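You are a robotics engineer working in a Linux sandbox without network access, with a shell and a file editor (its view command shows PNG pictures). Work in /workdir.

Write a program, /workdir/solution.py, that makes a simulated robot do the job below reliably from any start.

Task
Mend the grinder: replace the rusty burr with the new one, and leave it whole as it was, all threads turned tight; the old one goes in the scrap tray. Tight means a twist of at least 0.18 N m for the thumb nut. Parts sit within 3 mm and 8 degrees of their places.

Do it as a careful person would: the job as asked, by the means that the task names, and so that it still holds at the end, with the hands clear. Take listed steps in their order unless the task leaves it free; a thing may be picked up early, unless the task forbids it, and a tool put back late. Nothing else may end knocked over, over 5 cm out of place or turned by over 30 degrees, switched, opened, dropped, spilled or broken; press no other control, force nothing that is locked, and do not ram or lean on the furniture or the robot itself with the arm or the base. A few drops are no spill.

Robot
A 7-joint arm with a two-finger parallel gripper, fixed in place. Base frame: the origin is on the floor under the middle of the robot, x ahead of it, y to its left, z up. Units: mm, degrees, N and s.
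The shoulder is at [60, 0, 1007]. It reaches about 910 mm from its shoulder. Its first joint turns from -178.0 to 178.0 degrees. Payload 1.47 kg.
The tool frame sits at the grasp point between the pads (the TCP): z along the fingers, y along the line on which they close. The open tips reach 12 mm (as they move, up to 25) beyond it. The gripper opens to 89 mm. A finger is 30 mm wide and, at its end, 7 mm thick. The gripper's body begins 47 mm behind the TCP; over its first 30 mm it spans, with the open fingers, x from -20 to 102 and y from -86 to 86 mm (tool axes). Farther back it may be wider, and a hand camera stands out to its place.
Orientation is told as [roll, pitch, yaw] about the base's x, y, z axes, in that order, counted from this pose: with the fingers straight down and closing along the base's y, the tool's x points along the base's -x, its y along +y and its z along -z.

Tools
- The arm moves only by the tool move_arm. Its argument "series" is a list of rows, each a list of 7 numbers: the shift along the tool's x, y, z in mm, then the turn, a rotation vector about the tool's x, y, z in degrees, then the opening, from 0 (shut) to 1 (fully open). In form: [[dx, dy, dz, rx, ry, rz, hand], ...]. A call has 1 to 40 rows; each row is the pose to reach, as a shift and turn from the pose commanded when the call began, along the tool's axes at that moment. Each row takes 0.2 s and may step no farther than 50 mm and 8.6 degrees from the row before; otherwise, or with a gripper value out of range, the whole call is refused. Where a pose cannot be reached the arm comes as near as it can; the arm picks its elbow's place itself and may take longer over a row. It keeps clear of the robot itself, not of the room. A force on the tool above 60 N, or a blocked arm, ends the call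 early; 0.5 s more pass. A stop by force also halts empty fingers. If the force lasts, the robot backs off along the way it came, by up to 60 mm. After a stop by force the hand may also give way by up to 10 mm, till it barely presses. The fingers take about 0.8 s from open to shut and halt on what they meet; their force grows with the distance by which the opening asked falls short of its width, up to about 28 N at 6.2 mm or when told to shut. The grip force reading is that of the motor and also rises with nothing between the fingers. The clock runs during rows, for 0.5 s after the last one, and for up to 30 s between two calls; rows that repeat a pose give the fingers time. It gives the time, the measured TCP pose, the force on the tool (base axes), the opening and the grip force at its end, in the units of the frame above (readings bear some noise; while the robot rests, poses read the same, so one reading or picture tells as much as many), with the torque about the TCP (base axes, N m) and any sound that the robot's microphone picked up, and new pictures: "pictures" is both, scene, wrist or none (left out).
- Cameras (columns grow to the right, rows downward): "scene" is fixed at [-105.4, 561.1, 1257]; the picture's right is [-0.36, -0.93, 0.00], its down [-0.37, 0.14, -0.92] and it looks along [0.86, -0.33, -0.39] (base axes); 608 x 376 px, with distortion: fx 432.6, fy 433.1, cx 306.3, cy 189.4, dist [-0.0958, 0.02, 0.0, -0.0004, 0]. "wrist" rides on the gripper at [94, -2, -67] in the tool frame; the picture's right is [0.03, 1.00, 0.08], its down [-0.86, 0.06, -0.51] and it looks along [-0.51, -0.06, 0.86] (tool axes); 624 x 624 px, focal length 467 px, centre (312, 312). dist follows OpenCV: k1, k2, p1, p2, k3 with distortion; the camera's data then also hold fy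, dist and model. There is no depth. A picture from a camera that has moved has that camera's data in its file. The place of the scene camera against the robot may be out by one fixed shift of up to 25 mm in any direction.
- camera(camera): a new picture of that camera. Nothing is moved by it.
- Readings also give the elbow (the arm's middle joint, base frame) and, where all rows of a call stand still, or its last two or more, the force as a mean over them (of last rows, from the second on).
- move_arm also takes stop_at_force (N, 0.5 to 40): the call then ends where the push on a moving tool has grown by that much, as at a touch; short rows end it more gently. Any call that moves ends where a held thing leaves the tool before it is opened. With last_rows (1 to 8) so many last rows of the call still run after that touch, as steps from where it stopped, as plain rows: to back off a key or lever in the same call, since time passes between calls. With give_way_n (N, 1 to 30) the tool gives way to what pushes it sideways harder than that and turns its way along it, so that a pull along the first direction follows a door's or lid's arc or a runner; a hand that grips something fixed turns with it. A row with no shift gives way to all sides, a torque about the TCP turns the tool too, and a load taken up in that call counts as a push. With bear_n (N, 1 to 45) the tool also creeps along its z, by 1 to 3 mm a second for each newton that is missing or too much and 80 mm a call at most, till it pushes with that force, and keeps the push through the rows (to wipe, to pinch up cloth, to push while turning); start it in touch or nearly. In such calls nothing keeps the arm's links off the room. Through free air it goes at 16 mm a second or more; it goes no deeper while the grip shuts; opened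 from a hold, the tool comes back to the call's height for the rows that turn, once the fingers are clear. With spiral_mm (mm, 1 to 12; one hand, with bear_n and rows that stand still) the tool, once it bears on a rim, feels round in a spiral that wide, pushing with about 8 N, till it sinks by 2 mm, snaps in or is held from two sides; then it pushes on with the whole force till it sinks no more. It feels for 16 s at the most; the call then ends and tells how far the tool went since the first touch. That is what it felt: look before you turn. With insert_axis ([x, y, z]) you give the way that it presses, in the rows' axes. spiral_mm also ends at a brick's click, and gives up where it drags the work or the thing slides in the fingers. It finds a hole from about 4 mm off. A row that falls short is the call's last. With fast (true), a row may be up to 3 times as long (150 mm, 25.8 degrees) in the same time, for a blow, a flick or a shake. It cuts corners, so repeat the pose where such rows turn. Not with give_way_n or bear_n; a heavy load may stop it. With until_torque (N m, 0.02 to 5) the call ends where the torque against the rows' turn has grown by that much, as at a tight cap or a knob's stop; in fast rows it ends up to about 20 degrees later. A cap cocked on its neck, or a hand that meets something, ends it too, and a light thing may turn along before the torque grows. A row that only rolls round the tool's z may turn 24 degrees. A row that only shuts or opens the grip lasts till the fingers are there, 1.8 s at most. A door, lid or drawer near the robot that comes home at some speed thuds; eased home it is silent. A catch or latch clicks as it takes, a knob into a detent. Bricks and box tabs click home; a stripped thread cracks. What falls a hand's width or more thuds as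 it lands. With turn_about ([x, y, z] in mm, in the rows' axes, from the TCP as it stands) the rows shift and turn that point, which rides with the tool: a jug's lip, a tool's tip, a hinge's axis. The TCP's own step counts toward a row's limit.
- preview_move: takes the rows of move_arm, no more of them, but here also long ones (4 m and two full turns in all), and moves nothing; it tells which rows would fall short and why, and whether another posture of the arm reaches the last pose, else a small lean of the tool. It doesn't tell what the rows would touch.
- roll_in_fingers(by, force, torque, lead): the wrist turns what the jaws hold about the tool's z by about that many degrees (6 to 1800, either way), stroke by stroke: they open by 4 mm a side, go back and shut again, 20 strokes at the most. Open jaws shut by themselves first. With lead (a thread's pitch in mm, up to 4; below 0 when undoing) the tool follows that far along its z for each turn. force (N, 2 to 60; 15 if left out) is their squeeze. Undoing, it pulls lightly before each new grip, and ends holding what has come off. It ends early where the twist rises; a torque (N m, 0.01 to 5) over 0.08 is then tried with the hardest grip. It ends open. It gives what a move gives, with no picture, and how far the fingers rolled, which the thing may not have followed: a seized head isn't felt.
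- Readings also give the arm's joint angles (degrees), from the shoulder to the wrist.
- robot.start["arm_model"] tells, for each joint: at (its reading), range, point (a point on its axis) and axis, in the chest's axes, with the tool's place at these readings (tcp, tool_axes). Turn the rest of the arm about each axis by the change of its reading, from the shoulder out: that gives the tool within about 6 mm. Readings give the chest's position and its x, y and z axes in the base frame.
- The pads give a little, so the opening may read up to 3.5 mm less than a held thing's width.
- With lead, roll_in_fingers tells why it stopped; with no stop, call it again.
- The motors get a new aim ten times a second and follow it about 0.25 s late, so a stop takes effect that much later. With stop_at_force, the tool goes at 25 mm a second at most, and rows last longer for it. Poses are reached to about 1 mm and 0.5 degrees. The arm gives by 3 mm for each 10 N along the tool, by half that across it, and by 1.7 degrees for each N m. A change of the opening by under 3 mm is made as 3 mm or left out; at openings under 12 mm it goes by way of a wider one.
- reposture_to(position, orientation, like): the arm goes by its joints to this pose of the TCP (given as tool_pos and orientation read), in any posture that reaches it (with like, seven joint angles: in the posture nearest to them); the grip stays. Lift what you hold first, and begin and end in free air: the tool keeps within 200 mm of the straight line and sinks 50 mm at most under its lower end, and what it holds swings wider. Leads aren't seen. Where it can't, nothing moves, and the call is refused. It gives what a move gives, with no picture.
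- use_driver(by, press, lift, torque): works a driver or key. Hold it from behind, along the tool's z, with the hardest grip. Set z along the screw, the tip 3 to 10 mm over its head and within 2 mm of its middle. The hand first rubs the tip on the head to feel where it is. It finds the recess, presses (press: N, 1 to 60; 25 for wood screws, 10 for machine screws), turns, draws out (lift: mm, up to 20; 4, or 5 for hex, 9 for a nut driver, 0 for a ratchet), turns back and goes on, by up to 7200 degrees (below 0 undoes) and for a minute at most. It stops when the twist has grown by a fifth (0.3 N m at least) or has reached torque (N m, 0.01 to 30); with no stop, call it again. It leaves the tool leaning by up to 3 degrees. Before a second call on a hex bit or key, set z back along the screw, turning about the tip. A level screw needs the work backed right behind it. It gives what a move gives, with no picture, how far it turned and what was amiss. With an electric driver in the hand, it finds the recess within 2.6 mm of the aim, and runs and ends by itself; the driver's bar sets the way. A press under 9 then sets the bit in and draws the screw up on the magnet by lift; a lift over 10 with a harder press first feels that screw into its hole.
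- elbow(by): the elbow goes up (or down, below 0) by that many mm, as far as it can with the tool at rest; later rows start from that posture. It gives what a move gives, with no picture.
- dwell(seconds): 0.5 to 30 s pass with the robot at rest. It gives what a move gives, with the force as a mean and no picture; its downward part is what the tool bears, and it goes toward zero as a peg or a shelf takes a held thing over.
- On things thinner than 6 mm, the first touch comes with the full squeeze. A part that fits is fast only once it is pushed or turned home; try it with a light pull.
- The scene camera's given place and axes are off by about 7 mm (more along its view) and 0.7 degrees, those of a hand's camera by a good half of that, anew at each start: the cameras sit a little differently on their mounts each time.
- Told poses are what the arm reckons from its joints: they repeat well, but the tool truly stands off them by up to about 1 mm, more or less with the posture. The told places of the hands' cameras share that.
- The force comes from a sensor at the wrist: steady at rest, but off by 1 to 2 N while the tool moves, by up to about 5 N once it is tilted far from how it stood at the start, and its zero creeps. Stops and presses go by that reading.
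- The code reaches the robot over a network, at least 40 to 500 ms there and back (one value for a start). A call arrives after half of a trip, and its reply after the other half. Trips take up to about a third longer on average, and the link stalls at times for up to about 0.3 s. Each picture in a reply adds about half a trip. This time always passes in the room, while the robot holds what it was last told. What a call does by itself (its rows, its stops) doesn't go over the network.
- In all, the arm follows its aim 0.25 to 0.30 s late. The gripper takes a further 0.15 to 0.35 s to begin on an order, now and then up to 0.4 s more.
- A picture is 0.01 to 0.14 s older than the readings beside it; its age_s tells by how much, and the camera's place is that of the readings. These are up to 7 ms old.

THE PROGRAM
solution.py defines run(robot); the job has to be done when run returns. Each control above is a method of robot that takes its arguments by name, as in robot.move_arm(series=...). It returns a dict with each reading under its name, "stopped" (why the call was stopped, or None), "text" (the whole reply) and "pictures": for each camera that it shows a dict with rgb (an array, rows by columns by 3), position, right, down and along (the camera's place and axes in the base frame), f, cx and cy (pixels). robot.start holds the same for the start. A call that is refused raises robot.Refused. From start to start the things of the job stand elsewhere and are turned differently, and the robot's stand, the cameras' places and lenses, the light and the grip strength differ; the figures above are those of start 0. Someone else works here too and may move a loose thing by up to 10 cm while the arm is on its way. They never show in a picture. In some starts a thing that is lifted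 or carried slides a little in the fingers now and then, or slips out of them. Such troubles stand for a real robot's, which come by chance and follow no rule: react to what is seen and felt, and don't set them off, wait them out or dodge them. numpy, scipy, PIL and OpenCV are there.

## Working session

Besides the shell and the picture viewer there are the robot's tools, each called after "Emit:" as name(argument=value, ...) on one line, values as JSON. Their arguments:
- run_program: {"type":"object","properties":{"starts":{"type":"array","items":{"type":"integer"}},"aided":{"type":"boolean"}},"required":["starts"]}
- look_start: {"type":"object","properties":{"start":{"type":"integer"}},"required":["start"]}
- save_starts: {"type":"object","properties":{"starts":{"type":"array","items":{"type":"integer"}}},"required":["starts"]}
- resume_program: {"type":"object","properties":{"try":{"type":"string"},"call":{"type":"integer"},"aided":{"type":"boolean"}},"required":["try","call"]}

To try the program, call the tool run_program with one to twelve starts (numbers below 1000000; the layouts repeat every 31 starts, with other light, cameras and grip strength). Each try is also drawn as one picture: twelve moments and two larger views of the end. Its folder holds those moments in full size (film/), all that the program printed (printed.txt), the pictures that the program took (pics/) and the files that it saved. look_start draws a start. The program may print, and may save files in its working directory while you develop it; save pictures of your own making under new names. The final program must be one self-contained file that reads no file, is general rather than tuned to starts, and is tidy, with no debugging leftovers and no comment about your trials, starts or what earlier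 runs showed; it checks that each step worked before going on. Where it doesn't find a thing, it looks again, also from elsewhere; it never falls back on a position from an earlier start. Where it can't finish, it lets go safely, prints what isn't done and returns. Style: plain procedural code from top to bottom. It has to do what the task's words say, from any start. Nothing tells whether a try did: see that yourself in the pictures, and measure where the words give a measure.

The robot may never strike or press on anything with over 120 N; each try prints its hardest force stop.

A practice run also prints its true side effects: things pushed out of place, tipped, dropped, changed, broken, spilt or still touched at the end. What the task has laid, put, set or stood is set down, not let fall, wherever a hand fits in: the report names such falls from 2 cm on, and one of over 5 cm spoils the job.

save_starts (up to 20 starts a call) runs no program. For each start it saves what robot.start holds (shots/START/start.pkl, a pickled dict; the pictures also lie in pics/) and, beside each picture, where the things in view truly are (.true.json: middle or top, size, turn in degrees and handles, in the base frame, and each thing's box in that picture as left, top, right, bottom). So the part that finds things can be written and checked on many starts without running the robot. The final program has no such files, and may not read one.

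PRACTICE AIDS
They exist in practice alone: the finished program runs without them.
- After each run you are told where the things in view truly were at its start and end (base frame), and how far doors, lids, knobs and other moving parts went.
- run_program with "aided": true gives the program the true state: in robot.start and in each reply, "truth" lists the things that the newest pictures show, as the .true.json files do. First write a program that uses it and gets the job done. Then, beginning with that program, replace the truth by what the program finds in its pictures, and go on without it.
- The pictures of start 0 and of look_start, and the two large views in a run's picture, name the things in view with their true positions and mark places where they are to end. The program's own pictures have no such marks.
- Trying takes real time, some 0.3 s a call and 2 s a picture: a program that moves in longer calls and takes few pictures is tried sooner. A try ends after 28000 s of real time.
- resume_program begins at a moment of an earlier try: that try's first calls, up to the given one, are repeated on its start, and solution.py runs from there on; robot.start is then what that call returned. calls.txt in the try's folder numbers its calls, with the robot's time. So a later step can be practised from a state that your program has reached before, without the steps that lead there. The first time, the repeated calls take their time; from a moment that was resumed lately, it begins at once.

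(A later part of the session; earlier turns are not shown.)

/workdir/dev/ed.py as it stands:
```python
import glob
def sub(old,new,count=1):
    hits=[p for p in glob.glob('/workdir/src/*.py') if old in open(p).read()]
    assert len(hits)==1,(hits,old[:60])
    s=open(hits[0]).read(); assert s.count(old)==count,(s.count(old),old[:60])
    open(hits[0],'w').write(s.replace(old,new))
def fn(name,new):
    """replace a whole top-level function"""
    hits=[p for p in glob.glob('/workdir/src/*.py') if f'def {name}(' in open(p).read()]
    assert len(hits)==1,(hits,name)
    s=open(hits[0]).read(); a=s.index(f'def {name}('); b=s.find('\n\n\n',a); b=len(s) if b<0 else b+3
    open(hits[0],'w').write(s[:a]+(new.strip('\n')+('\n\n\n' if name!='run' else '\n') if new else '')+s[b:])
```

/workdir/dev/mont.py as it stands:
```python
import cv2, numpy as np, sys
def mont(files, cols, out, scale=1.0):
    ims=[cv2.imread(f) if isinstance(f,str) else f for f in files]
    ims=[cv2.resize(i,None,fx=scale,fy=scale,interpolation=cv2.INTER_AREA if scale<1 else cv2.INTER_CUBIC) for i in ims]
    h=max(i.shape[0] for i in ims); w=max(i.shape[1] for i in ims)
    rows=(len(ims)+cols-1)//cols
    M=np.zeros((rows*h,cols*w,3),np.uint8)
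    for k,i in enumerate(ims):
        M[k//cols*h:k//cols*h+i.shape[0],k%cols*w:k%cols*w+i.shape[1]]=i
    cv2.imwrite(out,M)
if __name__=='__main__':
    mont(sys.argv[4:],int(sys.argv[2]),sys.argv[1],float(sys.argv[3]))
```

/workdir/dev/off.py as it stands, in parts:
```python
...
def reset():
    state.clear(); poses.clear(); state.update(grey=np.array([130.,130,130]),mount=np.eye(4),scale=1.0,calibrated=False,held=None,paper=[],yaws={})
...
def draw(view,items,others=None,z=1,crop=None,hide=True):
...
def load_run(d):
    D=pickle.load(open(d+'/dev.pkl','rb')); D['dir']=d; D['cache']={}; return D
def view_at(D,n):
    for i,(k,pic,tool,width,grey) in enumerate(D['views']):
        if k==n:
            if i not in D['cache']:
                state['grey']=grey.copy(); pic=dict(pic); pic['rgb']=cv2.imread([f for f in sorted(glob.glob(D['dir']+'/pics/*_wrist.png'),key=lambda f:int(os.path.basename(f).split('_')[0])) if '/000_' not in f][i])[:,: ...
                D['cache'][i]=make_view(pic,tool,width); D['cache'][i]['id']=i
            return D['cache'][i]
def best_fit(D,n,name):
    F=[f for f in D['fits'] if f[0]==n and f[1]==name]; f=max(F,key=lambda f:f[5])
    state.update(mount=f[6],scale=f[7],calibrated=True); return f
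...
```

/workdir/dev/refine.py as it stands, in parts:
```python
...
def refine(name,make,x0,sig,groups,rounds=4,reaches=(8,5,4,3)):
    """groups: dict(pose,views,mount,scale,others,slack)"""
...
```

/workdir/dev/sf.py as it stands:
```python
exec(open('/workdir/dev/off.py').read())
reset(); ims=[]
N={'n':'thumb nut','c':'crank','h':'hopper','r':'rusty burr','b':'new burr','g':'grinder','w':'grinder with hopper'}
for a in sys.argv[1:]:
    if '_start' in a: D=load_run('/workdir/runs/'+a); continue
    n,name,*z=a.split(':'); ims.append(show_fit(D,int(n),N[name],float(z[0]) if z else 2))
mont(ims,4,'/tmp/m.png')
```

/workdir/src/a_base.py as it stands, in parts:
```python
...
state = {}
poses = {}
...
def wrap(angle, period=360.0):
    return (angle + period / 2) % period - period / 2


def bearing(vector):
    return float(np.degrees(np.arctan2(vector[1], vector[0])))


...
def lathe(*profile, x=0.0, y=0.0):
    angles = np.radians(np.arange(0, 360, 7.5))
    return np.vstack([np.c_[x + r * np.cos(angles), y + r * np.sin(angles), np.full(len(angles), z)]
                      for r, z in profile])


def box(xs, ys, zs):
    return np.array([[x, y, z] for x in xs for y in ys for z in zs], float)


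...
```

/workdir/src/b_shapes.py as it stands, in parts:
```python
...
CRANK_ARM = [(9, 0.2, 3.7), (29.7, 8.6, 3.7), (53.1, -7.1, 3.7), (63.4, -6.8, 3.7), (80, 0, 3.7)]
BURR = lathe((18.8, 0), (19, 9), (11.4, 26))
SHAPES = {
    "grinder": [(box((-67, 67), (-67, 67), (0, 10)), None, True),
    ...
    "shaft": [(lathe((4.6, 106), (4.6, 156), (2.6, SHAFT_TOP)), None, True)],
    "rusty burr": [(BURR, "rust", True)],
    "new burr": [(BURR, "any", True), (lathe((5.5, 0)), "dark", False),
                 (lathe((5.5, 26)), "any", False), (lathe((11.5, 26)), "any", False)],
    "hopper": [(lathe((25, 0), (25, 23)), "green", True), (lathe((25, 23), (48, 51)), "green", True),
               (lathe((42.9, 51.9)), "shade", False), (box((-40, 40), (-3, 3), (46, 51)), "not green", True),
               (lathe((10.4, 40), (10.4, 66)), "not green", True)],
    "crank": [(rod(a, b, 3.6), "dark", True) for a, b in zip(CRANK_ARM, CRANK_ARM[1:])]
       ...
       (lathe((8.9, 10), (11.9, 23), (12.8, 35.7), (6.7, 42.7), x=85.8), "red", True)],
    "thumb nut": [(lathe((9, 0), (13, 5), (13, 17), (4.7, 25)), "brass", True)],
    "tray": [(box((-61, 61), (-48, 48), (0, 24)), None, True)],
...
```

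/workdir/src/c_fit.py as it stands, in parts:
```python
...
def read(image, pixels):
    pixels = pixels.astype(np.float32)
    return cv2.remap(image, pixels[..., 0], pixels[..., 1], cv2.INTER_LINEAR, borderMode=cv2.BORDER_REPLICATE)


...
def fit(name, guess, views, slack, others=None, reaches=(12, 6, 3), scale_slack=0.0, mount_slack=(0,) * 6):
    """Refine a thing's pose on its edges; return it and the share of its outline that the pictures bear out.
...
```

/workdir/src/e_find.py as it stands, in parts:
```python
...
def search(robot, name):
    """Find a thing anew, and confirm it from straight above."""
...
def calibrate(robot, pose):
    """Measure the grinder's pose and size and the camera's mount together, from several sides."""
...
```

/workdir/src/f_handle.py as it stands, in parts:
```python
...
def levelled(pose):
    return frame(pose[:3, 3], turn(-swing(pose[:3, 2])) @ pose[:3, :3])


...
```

View /tmp/m.png

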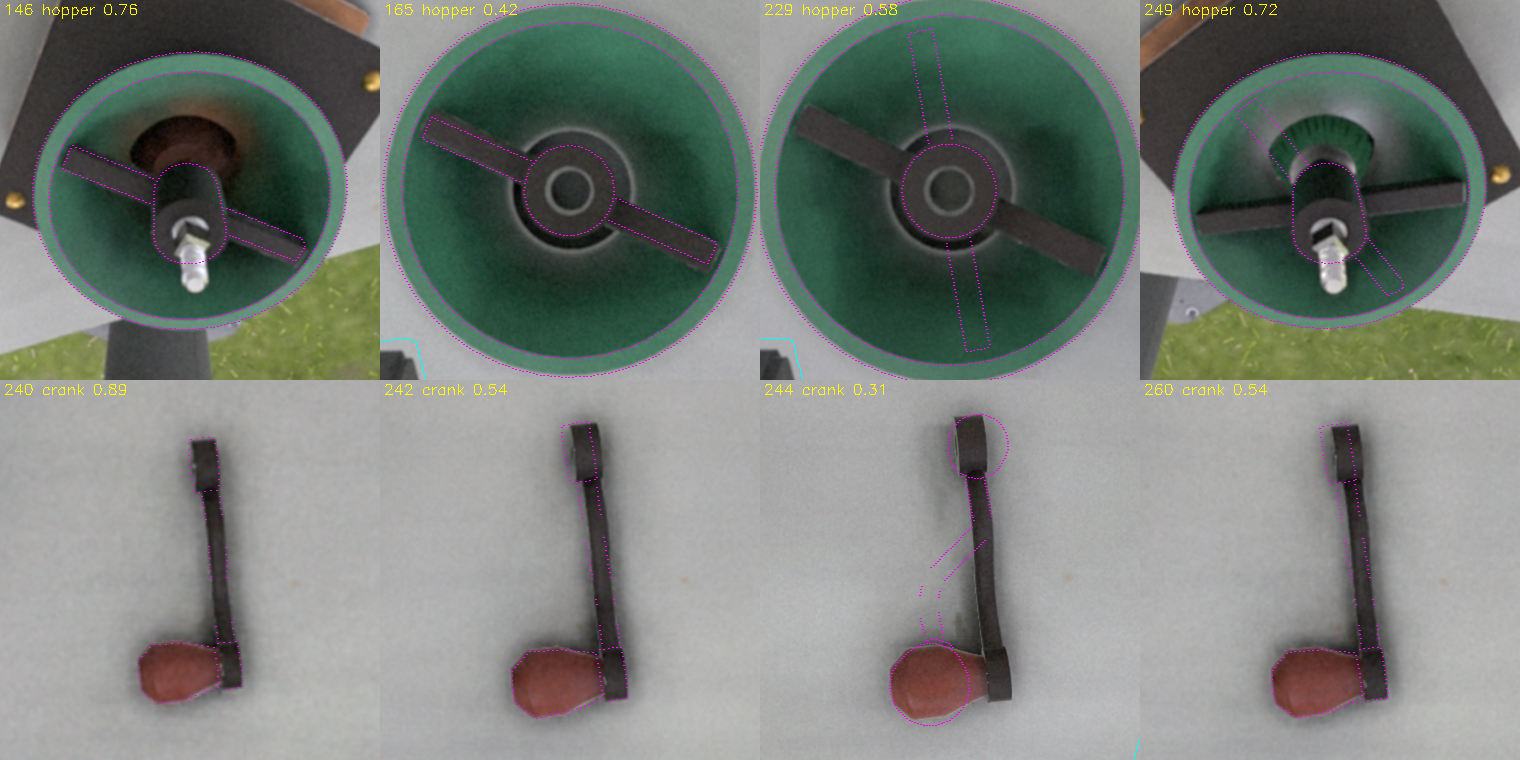

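```bash
cd /workdir && echo == 9; awk '/transfer new burr shaft/{p=1} /transfer hopper shaft/{p=0} p' runs/021_start9/log.txt | grep -v "feel False" | cut -c1-165 | awk 'NR<16 || NR>29' | head -48;  echo == 22; awk '/transfer new burr shaft/{p=1} /transfer hopper shaft/{p=0} p' runs/021_start22/log.txt | cut -c1-165 | head -16; for s in 0 1 2 3 4 6 7 8 9 13 22; do echo -n "$s: "; awk '/> transfer/{n=$5} /> thread_on/{p=1;c=0} p&&/feel True/{c++} p&&/^ *[0-9]+ +[0-9]+    [a-z>]/&&!/thread_on/{printf "%s %d, ",n,c;p=0}' runs/021_start$s/log.txt; echo; done
```

```text
== 9
195   364  > transfer new burr shaft
199   372    track new burr True q0.81 (360.1 675.4 734.2 y12.1 t0.0) TRUE [360.0, 676.0] z733.0 y66.0 t0
206   385    grasp new burr w 35.5 q0.79 hold [-11.9  -1.   25.8] [  0.1 -44.9  -0. ] TRUE [361.0, 676.0] z733.0 y66.0 t0
207   387    > thread_on
210   395      track grinder True q0.90 (601.6 388.1 734.2 y32.4 t0.0) TRUE [599.0, 387.0] z733.0 y-58.0 t0
210   395      check_hold q0.69 hold [-13.9  -1.   27.7] [  2.5 -42.4  -1. ] (602.0 387.8 909.5 y-78.3 t2.8) TRUE [603.0, 387.0] z911.0 y-25.0 t0
214   403      feel True tool-target [ 0.3  0.1 72.2] F [-1.9, 0.6, -1.8]
219   413      feel True tool-target [ 0.2  0.3 53.6] F [-2.2, 1.2, -1.9]
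224   419      feel True tool-target [ 0.  -0.1 49.1] F [1.4, 1.4, -2.1]
229   424      feel True tool-target [ 0.1 -0.3 48.4] F [1.0, -0.3, -1.9]
234   429      feel True tool-target [-0.4  0.4 50.6] F [-0.9, -0.1, -1.5]
239   434      feel True tool-target [-0.2 -0.4 52.1] F [-2.6, -2.6, -1.3]
245   441      feel True tool-target [ 0.8  0.4 51.4] F [1.6, 0.3, -2.7]
250   447      feel True tool-target [-0.6  0.1 53.6] F [-4.2, 1.3, -2.4]
255   452      feel True tool-target [ 0.7 -1.1 53.9] F [-1.3, -1.4, -1.7]
334   534      feel True tool-target [ 0.   0.7 53.7] F [-5.4, -4.1, -1.2]
337   537      SETBACK the new burr does not go down the shaft
337   537    > free_the_hand
338   539      > set_down
342   546        check_hold q0.60 hold [-13.4  -0.9  27.2] [  3.7 -45.8  -1.6] (430.7 369.9 766.7 y-99.8 t3.5) TRUE [433.0, 370.0] z768.0 y-58.0 t1
344   551        feel True tool-target [ 0.2 -0.   7.1] F [-1.3, 0.1, 0.2]
346   554    > search new burr
348   557      spot new burr True (432.1 368.7 734.2 y3.1 t0.0) TRUE [432.0, 369.0] z733.0 y-59.0 t0
350   560      spot new burr True (431.6 368.7 734.2 y37.6 t0.0) TRUE [432.0, 369.0] z733.0 y-59.0 t0
352   563    track new burr True q0.70 (431.6 368.9 734.2 y43.7 t0.0) TRUE [432.0, 369.0] z733.0 y-59.0 t0
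358   574    grasp new burr w 34.0 q0.81 hold [-12.1   0.   25.6] [ -0.  -45.3  -0. ] TRUE [432.0, 369.0] z733.0 y-58.0 t0
359   576    > thread_on
362   582      track grinder True q0.89 (605.5 390.2 734.2 y29.3 t0.0) TRUE [602.0, 389.0] z733.0 y-61.0 t0
362   582      check_hold q0.75 hold [-14.1   0.   27.4] [  0.9 -43.4  -0.4] (601.6 388.9 909.6 y64.2 t2.0) TRUE [602.0, 389.0] z911.0 y-37.0 t0
367   599      feel True tool-target [0.2 0.4 3.2] F [-1.8, 0.1, -0.6]
372   606    > free_the_hand
376   614    > search new burr
378   617      spot new burr True (605.6 390.4 811.0 y20.1 t0.0) TRUE [606.0, 391.0] z810.0 y-36.0 t0
380   619      spot new burr True (605.8 390.5 810.3 y24.0 t0.0) TRUE [606.0, 391.0] z810.0 y-36.0 t0
382   622    track grinder True q0.91 (605.6 391.1 734.2 y29.3 t0.0) TRUE [602.0, 389.0] z733.0 y-61.0 t0
382   622    track new burr True q0.70 (606.2 391.2 810.7 y24.7 t0.0) TRUE [606.0, 391.0] z810.0 y-36.0 t0
== 22
194   350  > transfer new burr shaft
196   353    track new burr True q0.79 (403.9 317.4 734.3 y-10.5 t0.0) TRUE [404.0, 317.0] z734.0 y-2.0 t0
200   362    feel False tool-target [0.6 0.1 0. ] F [0.3, 0.5, 0.9]
201   365    feel True tool-target [-0.3  1.   1.4] F [0.2, 0.5, 1.3]
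202   366    > free_the_hand
204   369    > search new burr
206   373      spot new burr True (379.6 241.0 734.3 y-1.3 t0.0) TRUE [380.0, 241.0] z734.0 y-2.0 t0
208   376      spot new burr True (380.0 240.7 734.3 y30.1 t0.0) TRUE [380.0, 241.0] z734.0 y-2.0 t0
210   379    track new burr True q0.72 (379.9 240.8 734.3 y18.6 t0.0) TRUE [380.0, 241.0] z734.0 y-2.0 t0
215   390    feel False tool-target [-0.4 -0.  -0.1] F [0.3, 1.3, 1.6]
216   392    feel False tool-target [0.5 0.7 1.3] F [0.4, 0.6, 3.9]
218   396    grasp new burr w 38.7 q0.88 hold [-12.1   1.8  25.8] [ -0.  -44.9   0. ] TRUE [382.0, 241.0] z734.0 y-2.0 t0
219   397    feel False tool-target [-1.  -1.2 -2.2] F [0.2, 0.6, 0.0]
219   397    > thread_on
222   406      track grinder True q0.87 (364.1 515.8 734.3 y53.1 t0.0) TRUE [363.0, 513.0] z734.0 y-37.0 t0
222   406      check_hold q0.59 hold [-14.2   1.8  28. ] [ -6.4 -46.6   2.7] (365.1 516.6 923.9 y130.8 t4.8) TRUE [364.0, 519.0] z926.0 y110.0 t0
0: new 1, hopper 1, crank 1, thumb 1, 
1: new 1, hopper 1, crank 1, thumb 3, 
2: new 1, hopper 3, crank 3, thumb 3, 
3: new 1, hopper 1, crank 5, thumb 1, 
4: new 1, hopper 2, crank 1, thumb 1, 
6: new 1, hopper 1, crank 1, thumb 1, 
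7: new 1, hopper 1, crank 1, thumb 4, 
8: new 1, hopper 2, crank 10, thumb 9, 
9: new 24, new 1, hopper 4, crank 1, thumb 1, 
13: new 1, hopper 1, crank 1, thumb 1, 
22: new 19, hopper 1, crank 1, thumb 1, 
```

```bash
cd /workdir && for s in 8 3 2; do echo == $s; awk '/transfer hopper shaft/{p=1} /> tighten/{p=0} p' runs/021_start$s/log.txt | grep "grasp\|check_hold\|feel True\|     track grinder" | sed 's/tool-target//' | cut -c1-150 | awk '/feel/{printf "%s;",$0; next} {print}' | sed 's/ *[0-9]* *[0-9]* *feel True *//g; s/ F \[[^]]*\]//g'; done;  python3 dev/sf.py 021_start9 206:b:2.3 210:b:2.3 362:b:2.3 021_start22 218:b:2.3 222:b:2.3 021_start8 $(grep "check_hold" runs/021_start8/log.txt | tail -3 | awk 'BEGIN{split("h c n",a)}{printf "%s:%s:%s ",$1,a[NR],NR}')
```

```text
== 8
200   380    grasp hopper w 20.7 q0.60 hold [-1.2 -0.3 78.2] [0. 0. 0.] TRUE [236.0, 592.0] z740.0 y-91.0 t0
204   389      track grinder True q0.91 (553.5 348.3 741.8 y50.4 t0.0) TRUE [551.0, 351.0] z741.0 y-130.0 t0
204   389      check_hold q0.75 hold [-1.2 -0.4 79.1] [-0.1 -0.3  0. ] (553.9 349.7 920.1 y50.8 t0.2) TRUE [555.0, 350.0] z919.0 y-130.0 t1
[ 0.1  0.1 28.4];[ 0.3 -0.   5. ];228   432    grasp crank w 17.7 q0.78 hold [ 1.6  0.5 27.2] [-1.5  0.5 -0. ] TRUE [335.0, 512.0] z741.0 y-119.0 t0
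232   440      track grinder True q0.91 (553.8 348.0 741.8 y50.4 t0.0) TRUE [551.0, 351.0] z741.0 y-130.0 t0
232   440      check_hold q0.82 hold [ 1.6  0.5 27.4] [-1.7  0.5 -0. ] (553.5 348.2 920.0 y-129.8 t0.1) TRUE [525.0, 313.0] z918.0 y-129.0 t2
[ 0.1  0.8 28.5];[ 0.7  0.6 22.7];[ 0.8  0.2 23.9];[ 0.5  0.8 19.3];[ 0.   0.2 14.8];[ 0.5 -0.1 14.6];[ 0.8  0.4 12.3];[ 0.2 -0.1 14.5];[ 1.3  0.4 14.9];[-0.2  0.6  6.6];294   518    grasp thumb nut w 23.5 q0.92 hold [ 2.   0.2 28.4] [-0.1  0.2 -0. ] TRUE [465.0, 506.0] z741.0 y74.0 t0
298   525      track grinder True q0.91 (553.1 347.8 741.8 y50.4 t0.0) TRUE [551.0, 351.0] z741.0 y-130.0 t0
298   525      check_hold q0.99 hold [ 2.   0.2 28.8] [-0.7  4.3 -0. ] (552.9 347.5 921.4 y4.7 t4.2) TRUE [551.0, 347.0] z921.0 y57.0 t0
[-0.2  0.1 21. ];[ 1.6  0.3 18.6];[ 0.2  0.  21. ];[ 0.8 -0.1 17.1];[ 0.8 -0.2 20.9];[ 0.3  0.8 18.9];[ 0.5  0.1 20.8];[ 0.2 -0.4 21. ];[-0.2 -0.  11.7];== 3
202   361    grasp hopper w 20.8 q0.61 hold [-4.2  0.2 77.3] [ 0.1 -5.5 -0. ] TRUE [521.0, 336.0] z731.0 y-6.0 t0
206   368      track grinder True q0.91 (674.2 308.1 732.8 y75.2 t0.0) TRUE [673.0, 305.0] z731.0 y-15.0 t0
206   368      check_hold q0.83 hold [-4.4  0.1 78.6] [-0.  -4.9  0. ] (674.1 308.5 904.2 y164.1 t0.7) TRUE [674.0, 309.0] z903.0 y-14.0 t0
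[-0.1  0.1  5.1];225   402    grasp crank w 17.2 q0.84 hold [-0.1  0.3 26.8] [ 0.7 -0.9 -0. ] TRUE [376.0, 590.0] z731.0 y62.0 t0
229   411      track grinder True q0.89 (674.3 308.2 732.8 y75.1 t0.0) TRUE [673.0, 305.0] z731.0 y-15.0 t0
229   411      check_hold q0.79 hold [ 0.   0.3 27.5] [ 0.4 -1.1 -0. ] (673.9 307.5 905.6 y-15.1 t0.3) TRUE [715.0, 297.0] z904.0 y-15.0 t1
[-0.3 -0.4 12.6];[ 0.5  0.  13.7];[-0.1 -0.3 14. ];[-0.1 -0.5 16.7];[0.8 0.  6.1];268   458    grasp thumb nut w 23.6 q0.97 hold [ 1.7  0.2 29.2] [0.  0.1 0. ] TRUE [450.0, 485.0] z731.0 y-9.0 t0
272   466      track grinder True q0.90 (674.2 308.5 732.8 y75.1 t0.0) TRUE [673.0, 305.0] z731.0 y-15.0 t0
272   466      check_hold q0.98 hold [ 1.7  0.2 29.9] [-2.   4.6 -0.1] (674.1 308.2 907.1 y-100.3 t5.0) TRUE [673.0, 308.0] z906.0 y-34.0 t0
[-0.7 -0.2 12.5];== 2
206   384    grasp hopper w 20.8 q0.66 hold [-2.3 -0.2 76.7] [-0.  -0.4 -0. ] TRUE [196.0, 679.0] z731.0 y-60.0 t0
210   393      track grinder True q0.91 (542.1 458.2 730.6 y-6.0 t0.0) TRUE [539.0, 457.0] z731.0 y-96.0 t0
210   393      check_hold q0.73 hold [-2.3 -0.2 75.9] [ 0.2 -1.  -0. ] (541.7 458.0 905.0 y84.0 t0.8) TRUE [544.0, 457.0] z904.0 y-98.0 t0
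[ 0.2 -0.1 36.6];[-0.1  0.1 37.4];[0.1 0.3 6.3];238   438    grasp crank w 17.2 q0.79 hold [ 0.3 -0.1 27.2] [-0.5  0.5 -0. ] TRUE [435.0, 623.0] z731.0 y59.0 t0
242   448      track grinder True q0.87 (541.9 458.0 730.6 y-6.0 t0.0) TRUE [539.0, 457.0] z731.0 y-96.0 t0
242   448      check_hold q0.93 hold [ 0.3 -0.1 26.1] [-0.3 -0.5  0. ] (541.7 458.4 906.6 y-96.0 t1.1) TRUE [538.0, 416.0] z904.0 y-96.0 t1
[ 0.2 -0.4 13. ];[ 0.4 -0.6 12.9];[-0.1  0.2  5.7];272   491    grasp thumb nut w 24.4 q0.95 hold [-1.1 -0.3 28.6] [ 0.4 -0.1 -0. ] TRUE [376.0, 520.0] z731.0 y16.0 t0
276   498      track grinder True q0.92 (542.0 458.2 730.6 y-6.1 t0.0) TRUE [539.0, 457.0] z731.0 y-96.0 t0
276   498      check_hold q0.78 hold [-1.1 -0.3 28.6] [ 0.6 -1.7 -0. ] (541.8 458.8 905.7 y-79.7 t1.8) TRUE [543.0, 458.0] z906.0 y1.0 t0
[-0.4 -0.3 16.9];[-0.3 -0.3 16.8];[-0.4  0.4  9.4];
```

View /tmp/m.png

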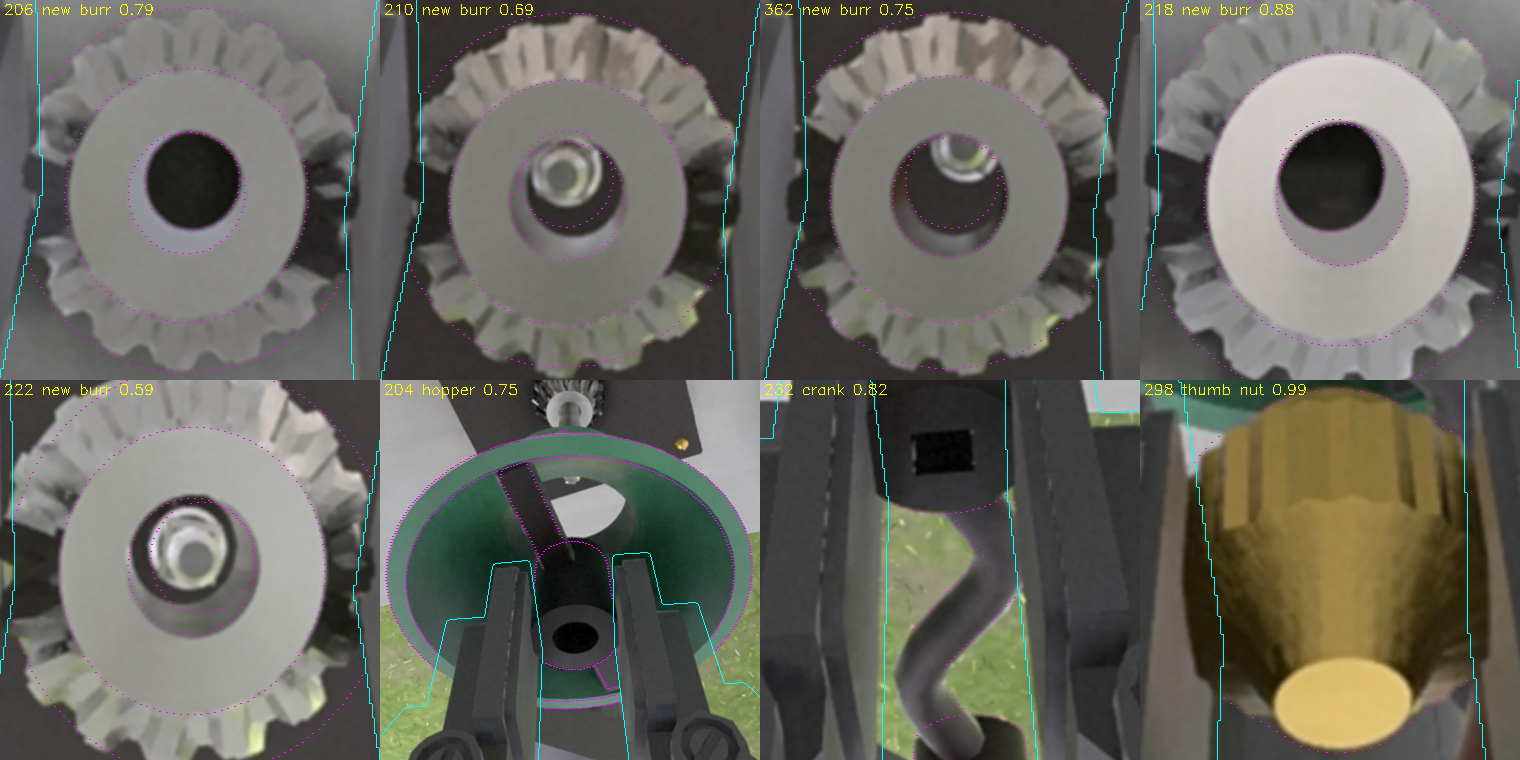

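```bash
cd /workdir && awk '$1>=367 && $1<=376' runs/021_start9/moves.txt | dev/c 170 | sed 's/ F .* w / w /'; grep -n -B2 -A1 "free_the_hand" runs/021_start7/log.txt | tail -4 | cut -c1-120; N=$(grep "free_the_hand" runs/021_start7/log.txt | tail -1 | awk '{print $1}'); awk -v n=$N '$1>=n-7 && $1<=n+4' runs/021_start7/moves.txt | dev/c 170| sed 's/ F .* w / w /'; echo; grep "until_torque\|sf.*XX" runs/021_start2/moves.txt | tail -9 | dev/c 190 | sed "s/{'until_torque': //; s/ J \[[^]]*\]//"; grep "track thumb" runs/021_start2/log.txt | tail -7 | cut -c1-130;  for s in 0 1 3 4 6 7 8 9 13 22; do echo -n "$s:$(grep -c "until_torque': 0.1}" runs/021_start$s/moves.txt)/$(grep -c "until_torque': 0.3" runs/021_start$s/moves.txt) "; done
```

```text
367   599 24 {'sf': 3} [598.6,385.8,838.8] [0.7,43.7,-143.2] w 34.0 J [37,37,7,93,132,-10,-131] stopped in row 23: the force on the
368   601 2  [598.6,385.9,838.8] [1.3,43.4,-142.8] w 43.5 J [37,37,7,93,131,-10,-131] 
369   602 3  [599.1,385.0,872.7] [1.3,43.4,-142.8] w 43.5 J [28,35,18,91,129,-17,-133] 
370   604 8  [600.8,387.8,908.8] [0.3,24.9,-143.3] w 88.3 J [28,67,48,27,132,-69,-168] 
371   605 5  [601.1,387.4,909.1] [0.3,25.0,-143.3] w 88.3 J [28,67,47,28,132,-69,-168] 
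372   606 5  [601.1,387.4,909.0] [0.3,25.0,-143.3] w 88.3 J [28,67,47,28,132,-69,-168] 
373   607 2  [601.1,387.4,909.0] [0.3,25.0,-143.3] w 88.3 J [28,67,47,28,132,-69,-168] 
374   608 1  [600.3,386.9,920.0] [0.2,25.2,-143.2] w 88.3 J [24,70,72,30,108,-74,-164] 
375   609 7  [600.5,387.0,920.3] [0.3,25.2,-143.2] w 88.3 J [24,70,71,30,109,-74,-164] 
376   614 reposture_to 0  [482.8,302.3,1074.4] [0.1,0.2,-144.3] w 88.3 J [38,8,-2,90,0,82,0] 
133-261   456      check_hold q0.82 hold [-13.9  -0.1  27.5] [ -1.3 -44.5   0.5] (497.7 337.8 925.6 y22.2 t1.3) TRUE [49
134-266   474      feel True tool-target [ 0.3 -0.4  2.6] F [0.6, 0.4, 0.9]
135:271   482    > free_the_hand
136-275   490    > search new burr
264   459 1  [487.5,335.9,950.9] [-1.4,44.7,-173.9] w 38.5 J [37,18,24,113,109,-43,-76] 
265   468 40 {'sf': 3} [487.8,335.3,890.3] [-1.3,44.6,-173.4] w 38.5 J [41,23,21,120,94,-40,-58] 
266   474 30 {'sf': 3} [488.0,335.3,849.4] [-1.3,44.7,-173.4] w 38.5 J [42,28,19,124,83,-40,-45] stopped in row 30: the force on the 
267   476 2  [488.0,335.2,849.4] [-1.3,44.7,-173.4] w 48.1 J [42,28,19,124,83,-40,-45] 
268   477 3  [487.6,335.4,884.6] [-1.3,44.2,-173.8] w 48.1 J [41,24,20,120,94,-40,-57] 
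269   480 8  [495.5,336.3,970.7] [0.0,3.7,-173.4] w 88.8 J [30,60,43,30,141,-94,-137] 
270   480 1  [494.8,336.6,970.8] [-0.3,3.3,-173.4] w 88.8 J [31,61,42,28,142,-95,-138] 
271   482 1  [494.3,335.5,971.3] [-0.3,3.3,-173.4] w 88.8 J [30,60,42,31,143,-94,-137] 
272   483 2  [494.3,335.5,971.4] [-0.3,3.3,-173.4] w 88.8 J [30,60,42,31,143,-94,-137] 
273   483 1  [492.8,333.9,980.5] [-0.3,3.3,-173.5] w 88.8 J [31,60,41,27,143,-96,-138] 
274   484 5  [492.9,334.2,980.5] [-0.3,3.4,-173.4] w 88.8 J [31,60,41,26,143,-96,-138] 
275   490 reposture_to 0  [471.6,317.9,1079.9] [0.1,0.0,-142.1] w 88.8 J [40,8,-3,88,0,83,0] 

328   576 14 0.1} [542.4,458.2,909.6] [0.1,-0.1,91.4] F [-0.4,0.1,2.5] T [-0.03,0.0,-0.03] w 22.8 
336   593 33 0.1} [542.4,458.0,909.4] [-0.1,-0.1,91.6] F [-1.0,-2.0,2.9] T [0.0,0.03,0.01] w 23.6 
343   609 33 0.1} [542.5,458.7,908.8] [0.2,0.0,91.2] F [-0.3,2.2,0.1] T [0.11,-0.01,0.01] w 24.0 
352   626 33 0.1} [542.4,458.1,907.6] [-0.2,-0.3,122.3] F [0.2,0.3,1.2] T [0.07,0.02,-0.09] w 24.4 stopped in row 30: the torque grew by the amount a
361   640 14 0.3} [542.3,457.7,908.0] [0.2,0.3,-71.3] F [-1.5,-1.6,6.9] T [-0.07,0.1,0.12] w 24.4 
369   653 14 0.3} [542.4,458.0,907.8] [0.1,0.0,-84.8] F [-1.7,-2.4,6.9] T [-0.02,0.17,0.13] w 24.4 
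379   667 14 0.3} [542.1,458.7,907.0] [0.3,0.2,-98.5] F [-0.5,-0.5,6.8] T [-0.01,0.07,0.13] w 24.4 
389   681 14 0.3} [542.6,458.8,906.6] [0.2,0.2,-112.8] F [1.5,0.3,5.3] T [0.05,0.0,0.02] w 23.6 
399   693 14 0.25} [542.6,458.4,908.8] [0.0,0.5,-117.5] F [-1.3,-0.4,0.3] T [0.03,-0.03,-0.07] w 22.8 stopped in row 6: the torque grew by the amo
339   598    track thumb nut True q0.99 (541.6 458.0 880.8 y-71.1 t0.0) TRUE [543.0, 457.0] z879.0 y121.0 t0
346   614    track thumb nut True q0.99 (541.7 458.1 880.0 y-72.3 t0.0) TRUE [543.0, 457.0] z879.0 y-144.0 t0
355   631    track thumb nut True q1.00 (541.9 458.3 879.6 y-72.1 t0.0) TRUE [543.0, 457.0] z878.0 y-17.0 t0
364   643    track thumb nut True q1.00 (541.8 458.7 879.8 y-71.2 t0.0) TRUE [543.0, 457.0] z878.0 y-31.0 t0
372   657    track thumb nut True q0.99 (542.0 458.7 879.6 y-73.6 t0.0) TRUE [543.0, 457.0] z878.0 y-45.0 t0
382   671    track thumb nut True q0.91 (542.2 458.9 879.4 y-74.1 t0.0) TRUE [543.0, 457.0] z878.0 y-50.0 t0
392   685    track thumb nut True q0.89 (542.6 459.0 880.1 y-75.8 t0.0) TRUE [543.0, 457.0] z878.0 y-51.0 t0
0:8/4 1:9/2 3:10/4 4:7/3 6:9/3 7:9/2 8:8/2 9:10/3 13:9/3 22:9/3 
```

```bash
cd /workdir && cat > /tmp/a.py <<'E'
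import re,glob,numpy as np
for f in sorted(glob.glob('/workdir/runs/02[1-9]_*/log.txt')+glob.glob('/workdir/runs/01[4-8]_*/log.txt')):
    out=[];g=None
    for l in open(f):
        m=re.search(r'hold \[([^\]]*)\] \[([^\]]*)\]',l)
        if 'transfer' in l: g=None
        if m:
            h=np.array(m[1].split()+m[2].split(),float)
            if 'grasp' in l: g=h; n=l.split()[3]
            elif g is not None:
                t=re.search(r'\(([-\d. ]+) y.*TRUE \[([-\d.]+), ([-\d.]+)\] z([\d.]+) y\S+ t(\d+)',l)
                if t and n!='crank':
                    p=np.array(t[1].split(),float); dz=np.linalg.norm((h-g)[:3])*np.sign((h-g)[2])
                    out.append('%s %.1f t%s'%(n[:2],p[2]+dz-float(t[4]),t[5]))
                elif t: out.append('cr d%.1f t%s'%((h-g)[2],t[5]))
    print(f.split('/')[3],' | '.join(out))
E
python3 /tmp/a.py
```

```text
014_start11 
014_start13 cr d2.5 t4 | ho 1.3 t0
014_start4 
015_start0 cr d0.1 t0 | ho 0.4 t0
015_start11 cr d-0.7 t0 | ho -0.5 t0
015_start13 cr d-0.4 t0 | ho -0.2 t0
015_start4 
016_start11 cr d-2.8 t2 | ho -0.3 t0
016_start22 cr d-4.2 t6 | ho -0.1 t0
016_start4 cr d0.3 t0 | ho 0.1 t0
017_start11 
018_start11 ru -1.3 t0 | ne -0.5 t0 | ho -0.0 t0 | cr d0.1 t1 | th -0.7 t0
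021_start0 cr d-2.5 t5 | ho 0.2 t0 | ru 0.1 t0 | ne 1.9 t0 | ho 1.7 t0 | cr d0.9 t1 | th 1.8 t0
021_start1 cr d-3.6 t13 | ho 0.8 t0 | ru 0.4 t0 | ne 2.2 t0 | ho 1.8 t0 | cr d1.1 t1 | th 1.5 t0
021_start13 cr d-0.6 t1 | ho 1.0 t1 | ru -0.1 t0 | ne 1.1 t0 | ho 1.2 t0 | cr d-0.2 t1 | th 1.1 t1
021_start2 cr d-0.8 t6 | ho -0.0 t0 | ru -0.3 t0 | ne -0.4 t1 | ho 0.2 t0 | cr d-1.1 t1 | th -0.3 t0
021_start22 cr d-3.7 t6 | ho 0.5 t0 | ru 0.6 t0 | ne 0.9 t0 | ho 1.7 t0 | cr d0.2 t0 | th 0.8 t0
021_start3 cr d-0.8 t0 | ho 1.2 t0 | ru 1.1 t1 | ne 2.6 t0 | ho 2.5 t0 | cr d0.7 t1 | th 1.8 t0
021_start4 cr d-0.8 t0 | ho 0.7 t0 | ru -0.3 t0 | ne 0.2 t0 | ho 0.5 t0 | cr d-0.2 t1 | th 0.6 t1
021_start5 cr d-2.8 t5 | ho 1.7 t0 | ru 1.7 t0 | ne 2.4 t0 | ho 2.6 t0
021_start6 cr d-0.9 t0 | ho 0.7 t0 | ru -0.4 t0 | ne 1.0 t0 | ho 1.1 t0 | cr d-0.1 t0 | th 1.1 t0
021_start7 cr d-0.2 t1 | ho 1.0 t0 | ru 1.0 t0 | ne 2.2 t0 | ho 2.2 t0 | cr d0.7 t1 | th 2.6 t1
021_start8 cr d-0.5 t2 | ho 0.4 t0 | ru 0.2 t0 | ne 1.6 t1 | ho 2.0 t1 | cr d0.2 t2 | th 0.8 t0
021_start9 cr d-3.2 t2 | ho 1.6 t0 | ru 0.6 t0 | ne 1.3 t0 | ne 0.8 t1 | ne 1.3 t0 | ho 1.6 t0 | cr d-0.1 t1 | th 1.2 t0
```

```bash
cd /workdir && cat > dev/r_more.py <<'E'
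exec(open('/workdir/dev/refine.py').read())
import re
reset(); which=sys.argv[1]; G=[]
def lines(D,pat): return [(int(l.split()[0]),l) for l in open(D['dir']+'/log.txt') if re.search(pat,l)]
def grp(D,ns,name,slack,dz=0):
    f=best_fit(D,ns[0],name); p=levelled(f[4]); p[2,3]+=dz
    return dict(pose=p,views=[view_at(D,n) for n in ns],mount=f[6],scale=f[7],others=None,slack=slack)
for s in (0,2,3,6,7,8,13,22):
    D=load_run(f'/workdir/runs/021_start{s}')
    if which=='n':
        name='thumb nut'; t=[n for n,l in lines(D,'track thumb nut True')]; g=lines(D,'grasp thumb')[-1][0]
        G.append(grp(D,t[:3],name,(1,1,1,.1,.1,.1)))
        G.append(grp(D,[max(n for n in t if n<g),g],name,(1,1,.7,.1,.1,.1),-1))
    if which=='h':
        name='hopper'; t=[n for n,l in lines(D,'track hopper True')]
        G.append(grp(D,t[:1],name,(1,1,.7,.1,.1,3))); G.append(grp(D,t[1:2],name,(1,1,.7,.1,.1,3),-1))
        G.append(grp(D,[lines(D,'grasp hopper')[0][0]],name,(1,1,.7,.3,.3,3)))
    if which=='b':
        name='new burr'; t=[n for n,l in lines(D,'track new burr True')]
        G.append(grp(D,t[:1],name,(1,1,.3,.1,.1,.1),-1)); G.append(grp(D,[lines(D,'grasp new')[0][0]],name,(1,1,.3,.1,.1,.1),-1))
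def nut(x): return [(lathe((x[0],0),(x[1],x[2]),(x[3],x[4]),(x[5],x[6])),'brass',True)]
def hop(x): return [(lathe((25,0),(25,23)),'green',True),(lathe((25,23),(x[0],x[1])),'green',True),(lathe((x[2],x[3])),'shade',False),(box((-x[4],x[4]),(-x[5],x[5]),(x[6],x[7])),'not green',True),(lathe((x[8],x[9]),(x[8],66)),'not green',True)]
def bur(x): return [(lathe((x[0],0),(x[1],9),(11,26)),'any',True),(lathe((x[2],0)),'dark',False),(lathe((x[3],26)),'any',False),(lathe((x[4],26)),'any',False)]
mk,x0={'n':(nut,[9,13,5,13,17,5,25]),'h':(hop,[48,51,42.9,51.9,40,3.4,46,51,10.4,40]),'b':(bur,[18.8,19,5.5,5.5,11.5])}[which]
x=refine(name,mk,x0,1.5,G,rounds=3,reaches=(6,4,3))
ims=[]
for g in G[:4]:
    state.update(mount=g['mount'],scale=g['scale']); ims.append(draw(g['views'][-1],{name:g['fit']},None,z={'n':2.3,'h':1.1,'b':2.3}[which],crop=380))
print([round(fit(name,g['fit'],g['views'][-1:],(.3,.3,1,0,0,1),reaches=(4,3))[1],2) for g in G if not state.update(mount=g['mount'],scale=g['scale'])])
print(np.round([g['y'][2] for g in G],1))
mont(ims,4,f'/tmp/m{which}.png')
E
for k in n h b; do (timeout 550 python3 dev/r_more.py $k > /tmp/o$k.txt 2>&1 &) ; done; sleep 100; while pgrep -f r_more >/dev/null; do sleep 3; done; cat /tmp/o[nhb].txt; python3 -c "
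import cv2,numpy as np
cv2.imwrite('/tmp/m.png',np.vstack([cv2.imread('/tmp/m%s.png'%k) for k in 'nhb']))"
```

```text
0 4431 0.596 [18.8, 18.5, 5.5, 5.6, 11.3]
1 4374 0.581 [18.8, 18.5, 5.5, 5.6, 11.3]
2 4331 0.559 [18.8, 18.4, 5.5, 5.6, 11.3]
[0.81, 0.83, 0.68, 0.83, 0.88, 0.9, 0.65, 0.86, 0.82, 0.85, 0.73, 0.87, 0.72, 0.85, 0.84, 0.91]
[-0.  -0.2  0.   0.3 -0.1 -0.3 -0.   0.2  0.  -0.3 -0.1 -0.2  0.   0.3  0.1  0.3]
0 15382 0.244 [47.9, 51.0, 43.1, 51.7, 41.4, 4.0, 46.8, 51.5, 10.8, 42.8]
1 15438 0.226 [47.7, 51.6, 43.0, 52.2, 41.3, 4.0, 47.4, 52.0, 11.3, 44.6]
2 15257 0.221 [47.7, 51.7, 42.9, 52.3, 41.3, 4.0, 47.5, 52.1, 11.4, 45.1]
[0.88, 0.89, 0.91, 0.84, 0.86, 0.81, 0.82, 0.89, 0.85, 0.87, 0.89, 0.88, 0.88, 0.92, 0.86, 0.84, 0.9, 0.76, 0.87, 0.9, 0.92, 0.87, 0.91, 0.89]
[-0.2 -0.4  0.  -0.   0.9  0.4 -0.1 -0.7 -0.4 -0.1  0.1 -0.1 -0.2 -0.5 -0.3 -0.1 -0.7 -0.2 -0.1  1.   0.5 -0.1  0.   0.1]
0 3967 0.568 [9.1, 13.2, 5.5, 13.2, 16.9, 4.4, 25.9]
1 3947 0.534 [9.1, 13.2, 5.6, 13.2, 17.0, 4.6, 25.8]
2 3920 0.532 [9.2, 13.2, 5.6, 13.2, 17.1, 4.6, 25.8]
[0.91, 0.92, 0.98, 0.95, 0.94, 0.93, 0.9, 0.91, 0.94, 0.94, 0.95, 0.94, 0.96, 0.93, 0.94, 0.92]
[-0.  -0.9 -0.1  1.9 -0.3 -1.1  0.1  0.7 -0.2 -1.   0.3 -0.7  0.   1.   0.1  0.6]
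```

View /tmp/m.png

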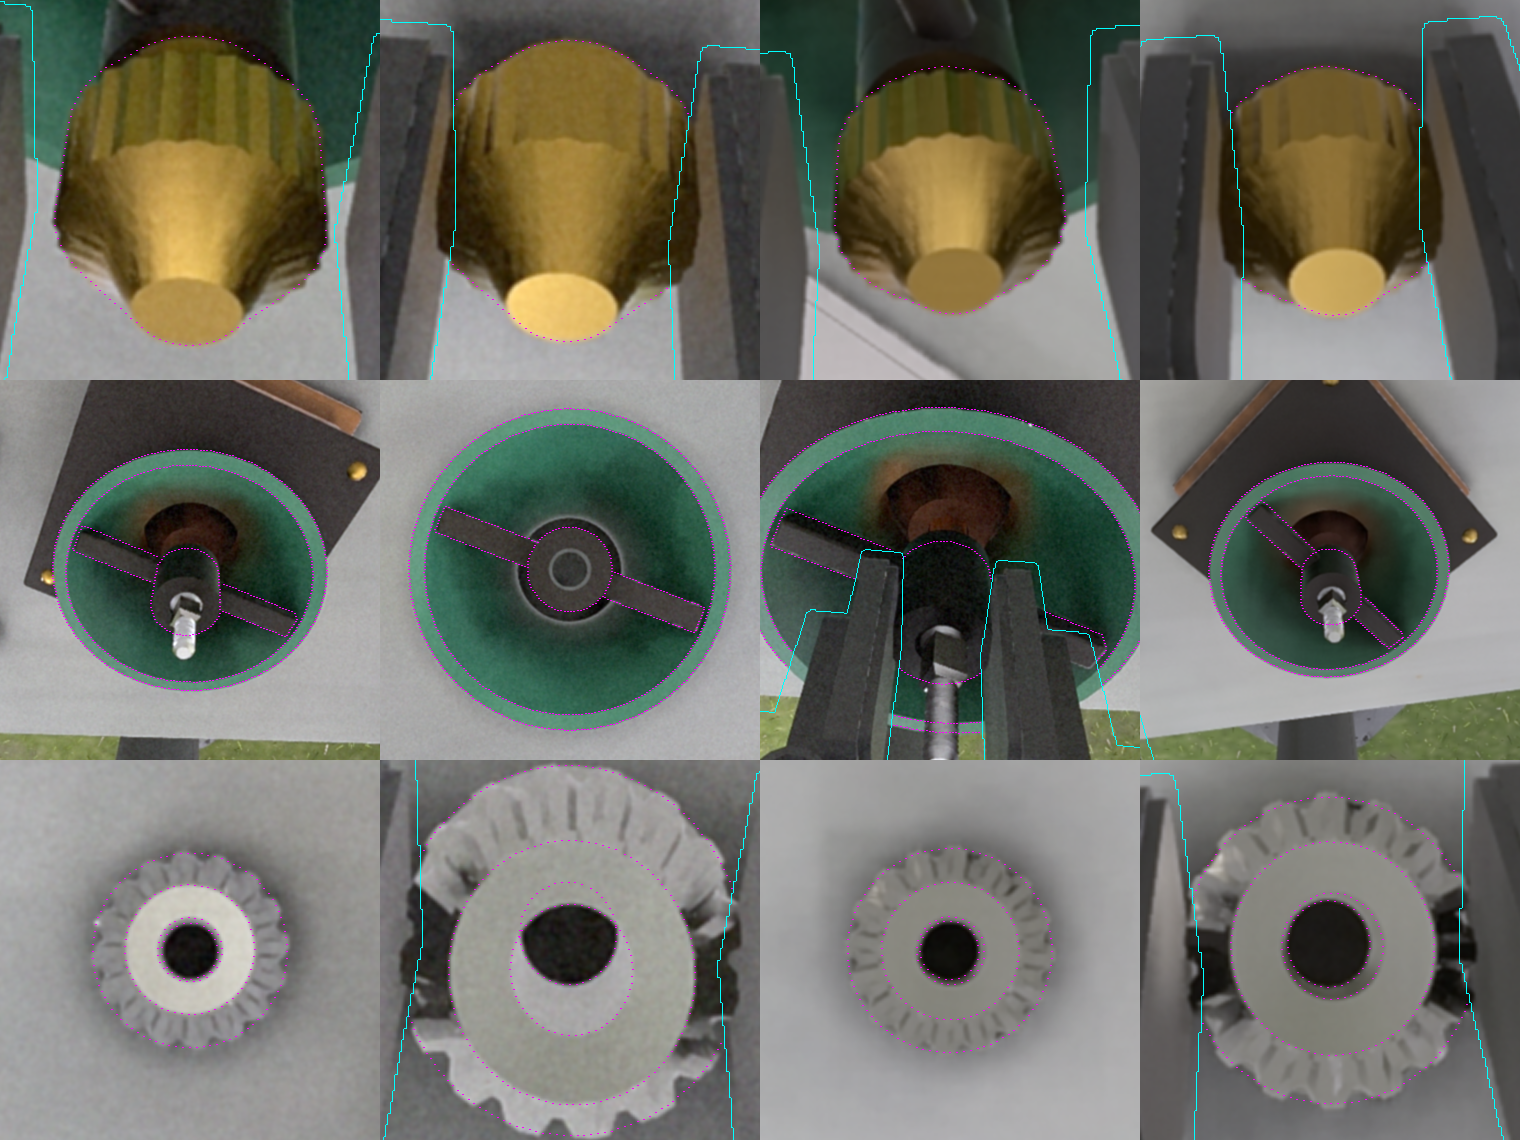

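```bash
cd /workdir && cp -r src /tmp/src_021 && cat > /tmp/e.py <<'E'
exec(open('/workdir/dev/ed.py').read())
sub('''BURR = lathe((18.8, 0), (19, 9), (11.4, 26))
''','')
sub('''    "rusty burr": [(BURR, "rust", True)],
    "new burr": [(BURR, "any", True), (lathe((5.5, 0)), "dark", False),
                 (lathe((5.5, 26)), "any", False), (lathe((11.5, 26)), "any", False)],
    "hopper": [(lathe((25, 0), (25, 23)), "green", True), (lathe((25, 23), (48, 51)), "green", True),
               (lathe((42.9, 51.9)), "shade", False), (box((-40, 40), (-3, 3), (46, 51)), "not green", True),
               (lathe((10.4, 40), (10.4, 66)), "not green", True)],''','''    "rusty burr": [(lathe((18.8, 0), (18.9, 9), (11.3, 26)), "rust", True)],
    "new burr": [(lathe((18.8, 0), (18.5, 9), (11.3, 26)), "any", True), (lathe((5.5, 0)), "dark", False),
                 (lathe((5.6, 26)), "any", False), (lathe((11.3, 26)), "any", False)],
    "hopper": [(lathe((25, 0), (25, 23)), "green", True), (lathe((25, 23), (47.8, 51.7)), "green", True),
               (lathe((42.9, 52.3)), "shade", False), (box((-41.3, 41.3), (-4, 4), (47.5, 52)), "not green", True),
               (lathe((11, 45), (11, 66)), "not green", True)],''')
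sub('lathe((9, 0), (13, 5), (13, 17), (4.7, 25))','lathe((9.2, 0), (13.2, 5.6), (13.2, 17.1), (4.6, 25.8))')
E
python3 /tmp/e.py; cat > dev/t3.py <<'E'
exec(open('/workdir/dev/off.py').read())
import re
from multiprocessing import Pool
def one(d):
    reset(); D=load_run(d); l=[l for l in open(d+'/log.txt') if 'calibrate True' in l][0]; n=int(l.split()[0])
    T=re.findall(r'TRUE \[([-\d.]+), ([-\d.]+)\] z([\d.]+) y([-\d.]+)',l); T=np.array(T,float)
    ns=[v[0] for v in D['views'] if v[0]<=n][-5:]; it=iter(ns)
    g=[f for f in D['fits'] if f[0]==ns[0]][0][2]
    globals().update(move=lambda *a:None,looking_down=lambda *a:None,take_view=lambda r:view_at(D,next(it)))
    ok=calibrate(None,g); p=poses['grinder']
    return (d[-8:],bool(ok),round(state['scale'],3),np.round([*(p[:2,3]-T[0,:2]),p[2,3]-T[1,2],poses['thumb nut'][2,3]-T[0,2]],1),{k:round(v,1) for k,v in state['yaws'].items()},round(wrap(bearing(poses['hopper'][:3,0])-T[1,3],180),1))
R=Pool(6).map(one,sorted(glob.glob('/workdir/runs/%s_*'%sys.argv[1])))
for r in R: print(*r)
print(np.mean([r[3] for r in R],0),np.std([r[3] for r in R],0))
E
nproc; python3 dev/t3.py 021
```

```text
2
1_start0 True 1.003 [ 0.3 -0.5  1.6  0.4] {'hopper': 90.0, 'crank': -90.0} -0.1
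1_start1 True 1.031 [0.8 0.1 1.3 1.2] {'hopper': 90.0, 'crank': -90.0} 0.1
_start13 True 0.995 [ 0.3 -0.   0.3  1.1] {'hopper': 90.0, 'crank': -90.0} -0.4
1_start2 True 0.949 [-0.2  1.7 -1.1  0.8] {'hopper': 90.0, 'crank': -90.0} 0.2
_start22 True 1.046 [-0.   0.1  0.1  0.7] {'hopper': 90.0, 'crank': -90.0} 0.1
1_start3 True 0.94 [-0.1  0.2  1.   1.8] {'hopper': 90.0, 'crank': -90.0} 0.4
1_start4 True 0.978 [ 1.2 -0.8  0.3  1.1] {'hopper': 90.0, 'crank': -90.0} 0.1
1_start5 True 0.934 [-0.3  0.6  1.8  1.7] {'hopper': 0.0, 'crank': -180.0} -0.3
1_start6 True 1.039 [-0.4  0.8  0.5  0.6] {'hopper': 90.0, 'crank': -90.0} 0.1
1_start7 True 1.035 [-0.4  0.4  1.5  1.6] {'hopper': 90.0, 'crank': -90.0} 0.2
1_start8 True 0.972 [-0.3 -0.3  0.2 -0.2] {'hopper': 0.0, 'crank': -180.0} 0.3
1_start9 True 0.962 [-0.  -0.3  0.8  2.4] {'hopper': 90.0, 'crank': -90.0} 1.4
[0.07 0.17 0.69 1.1 ] [0.48 0.64 0.78 0.68]
```

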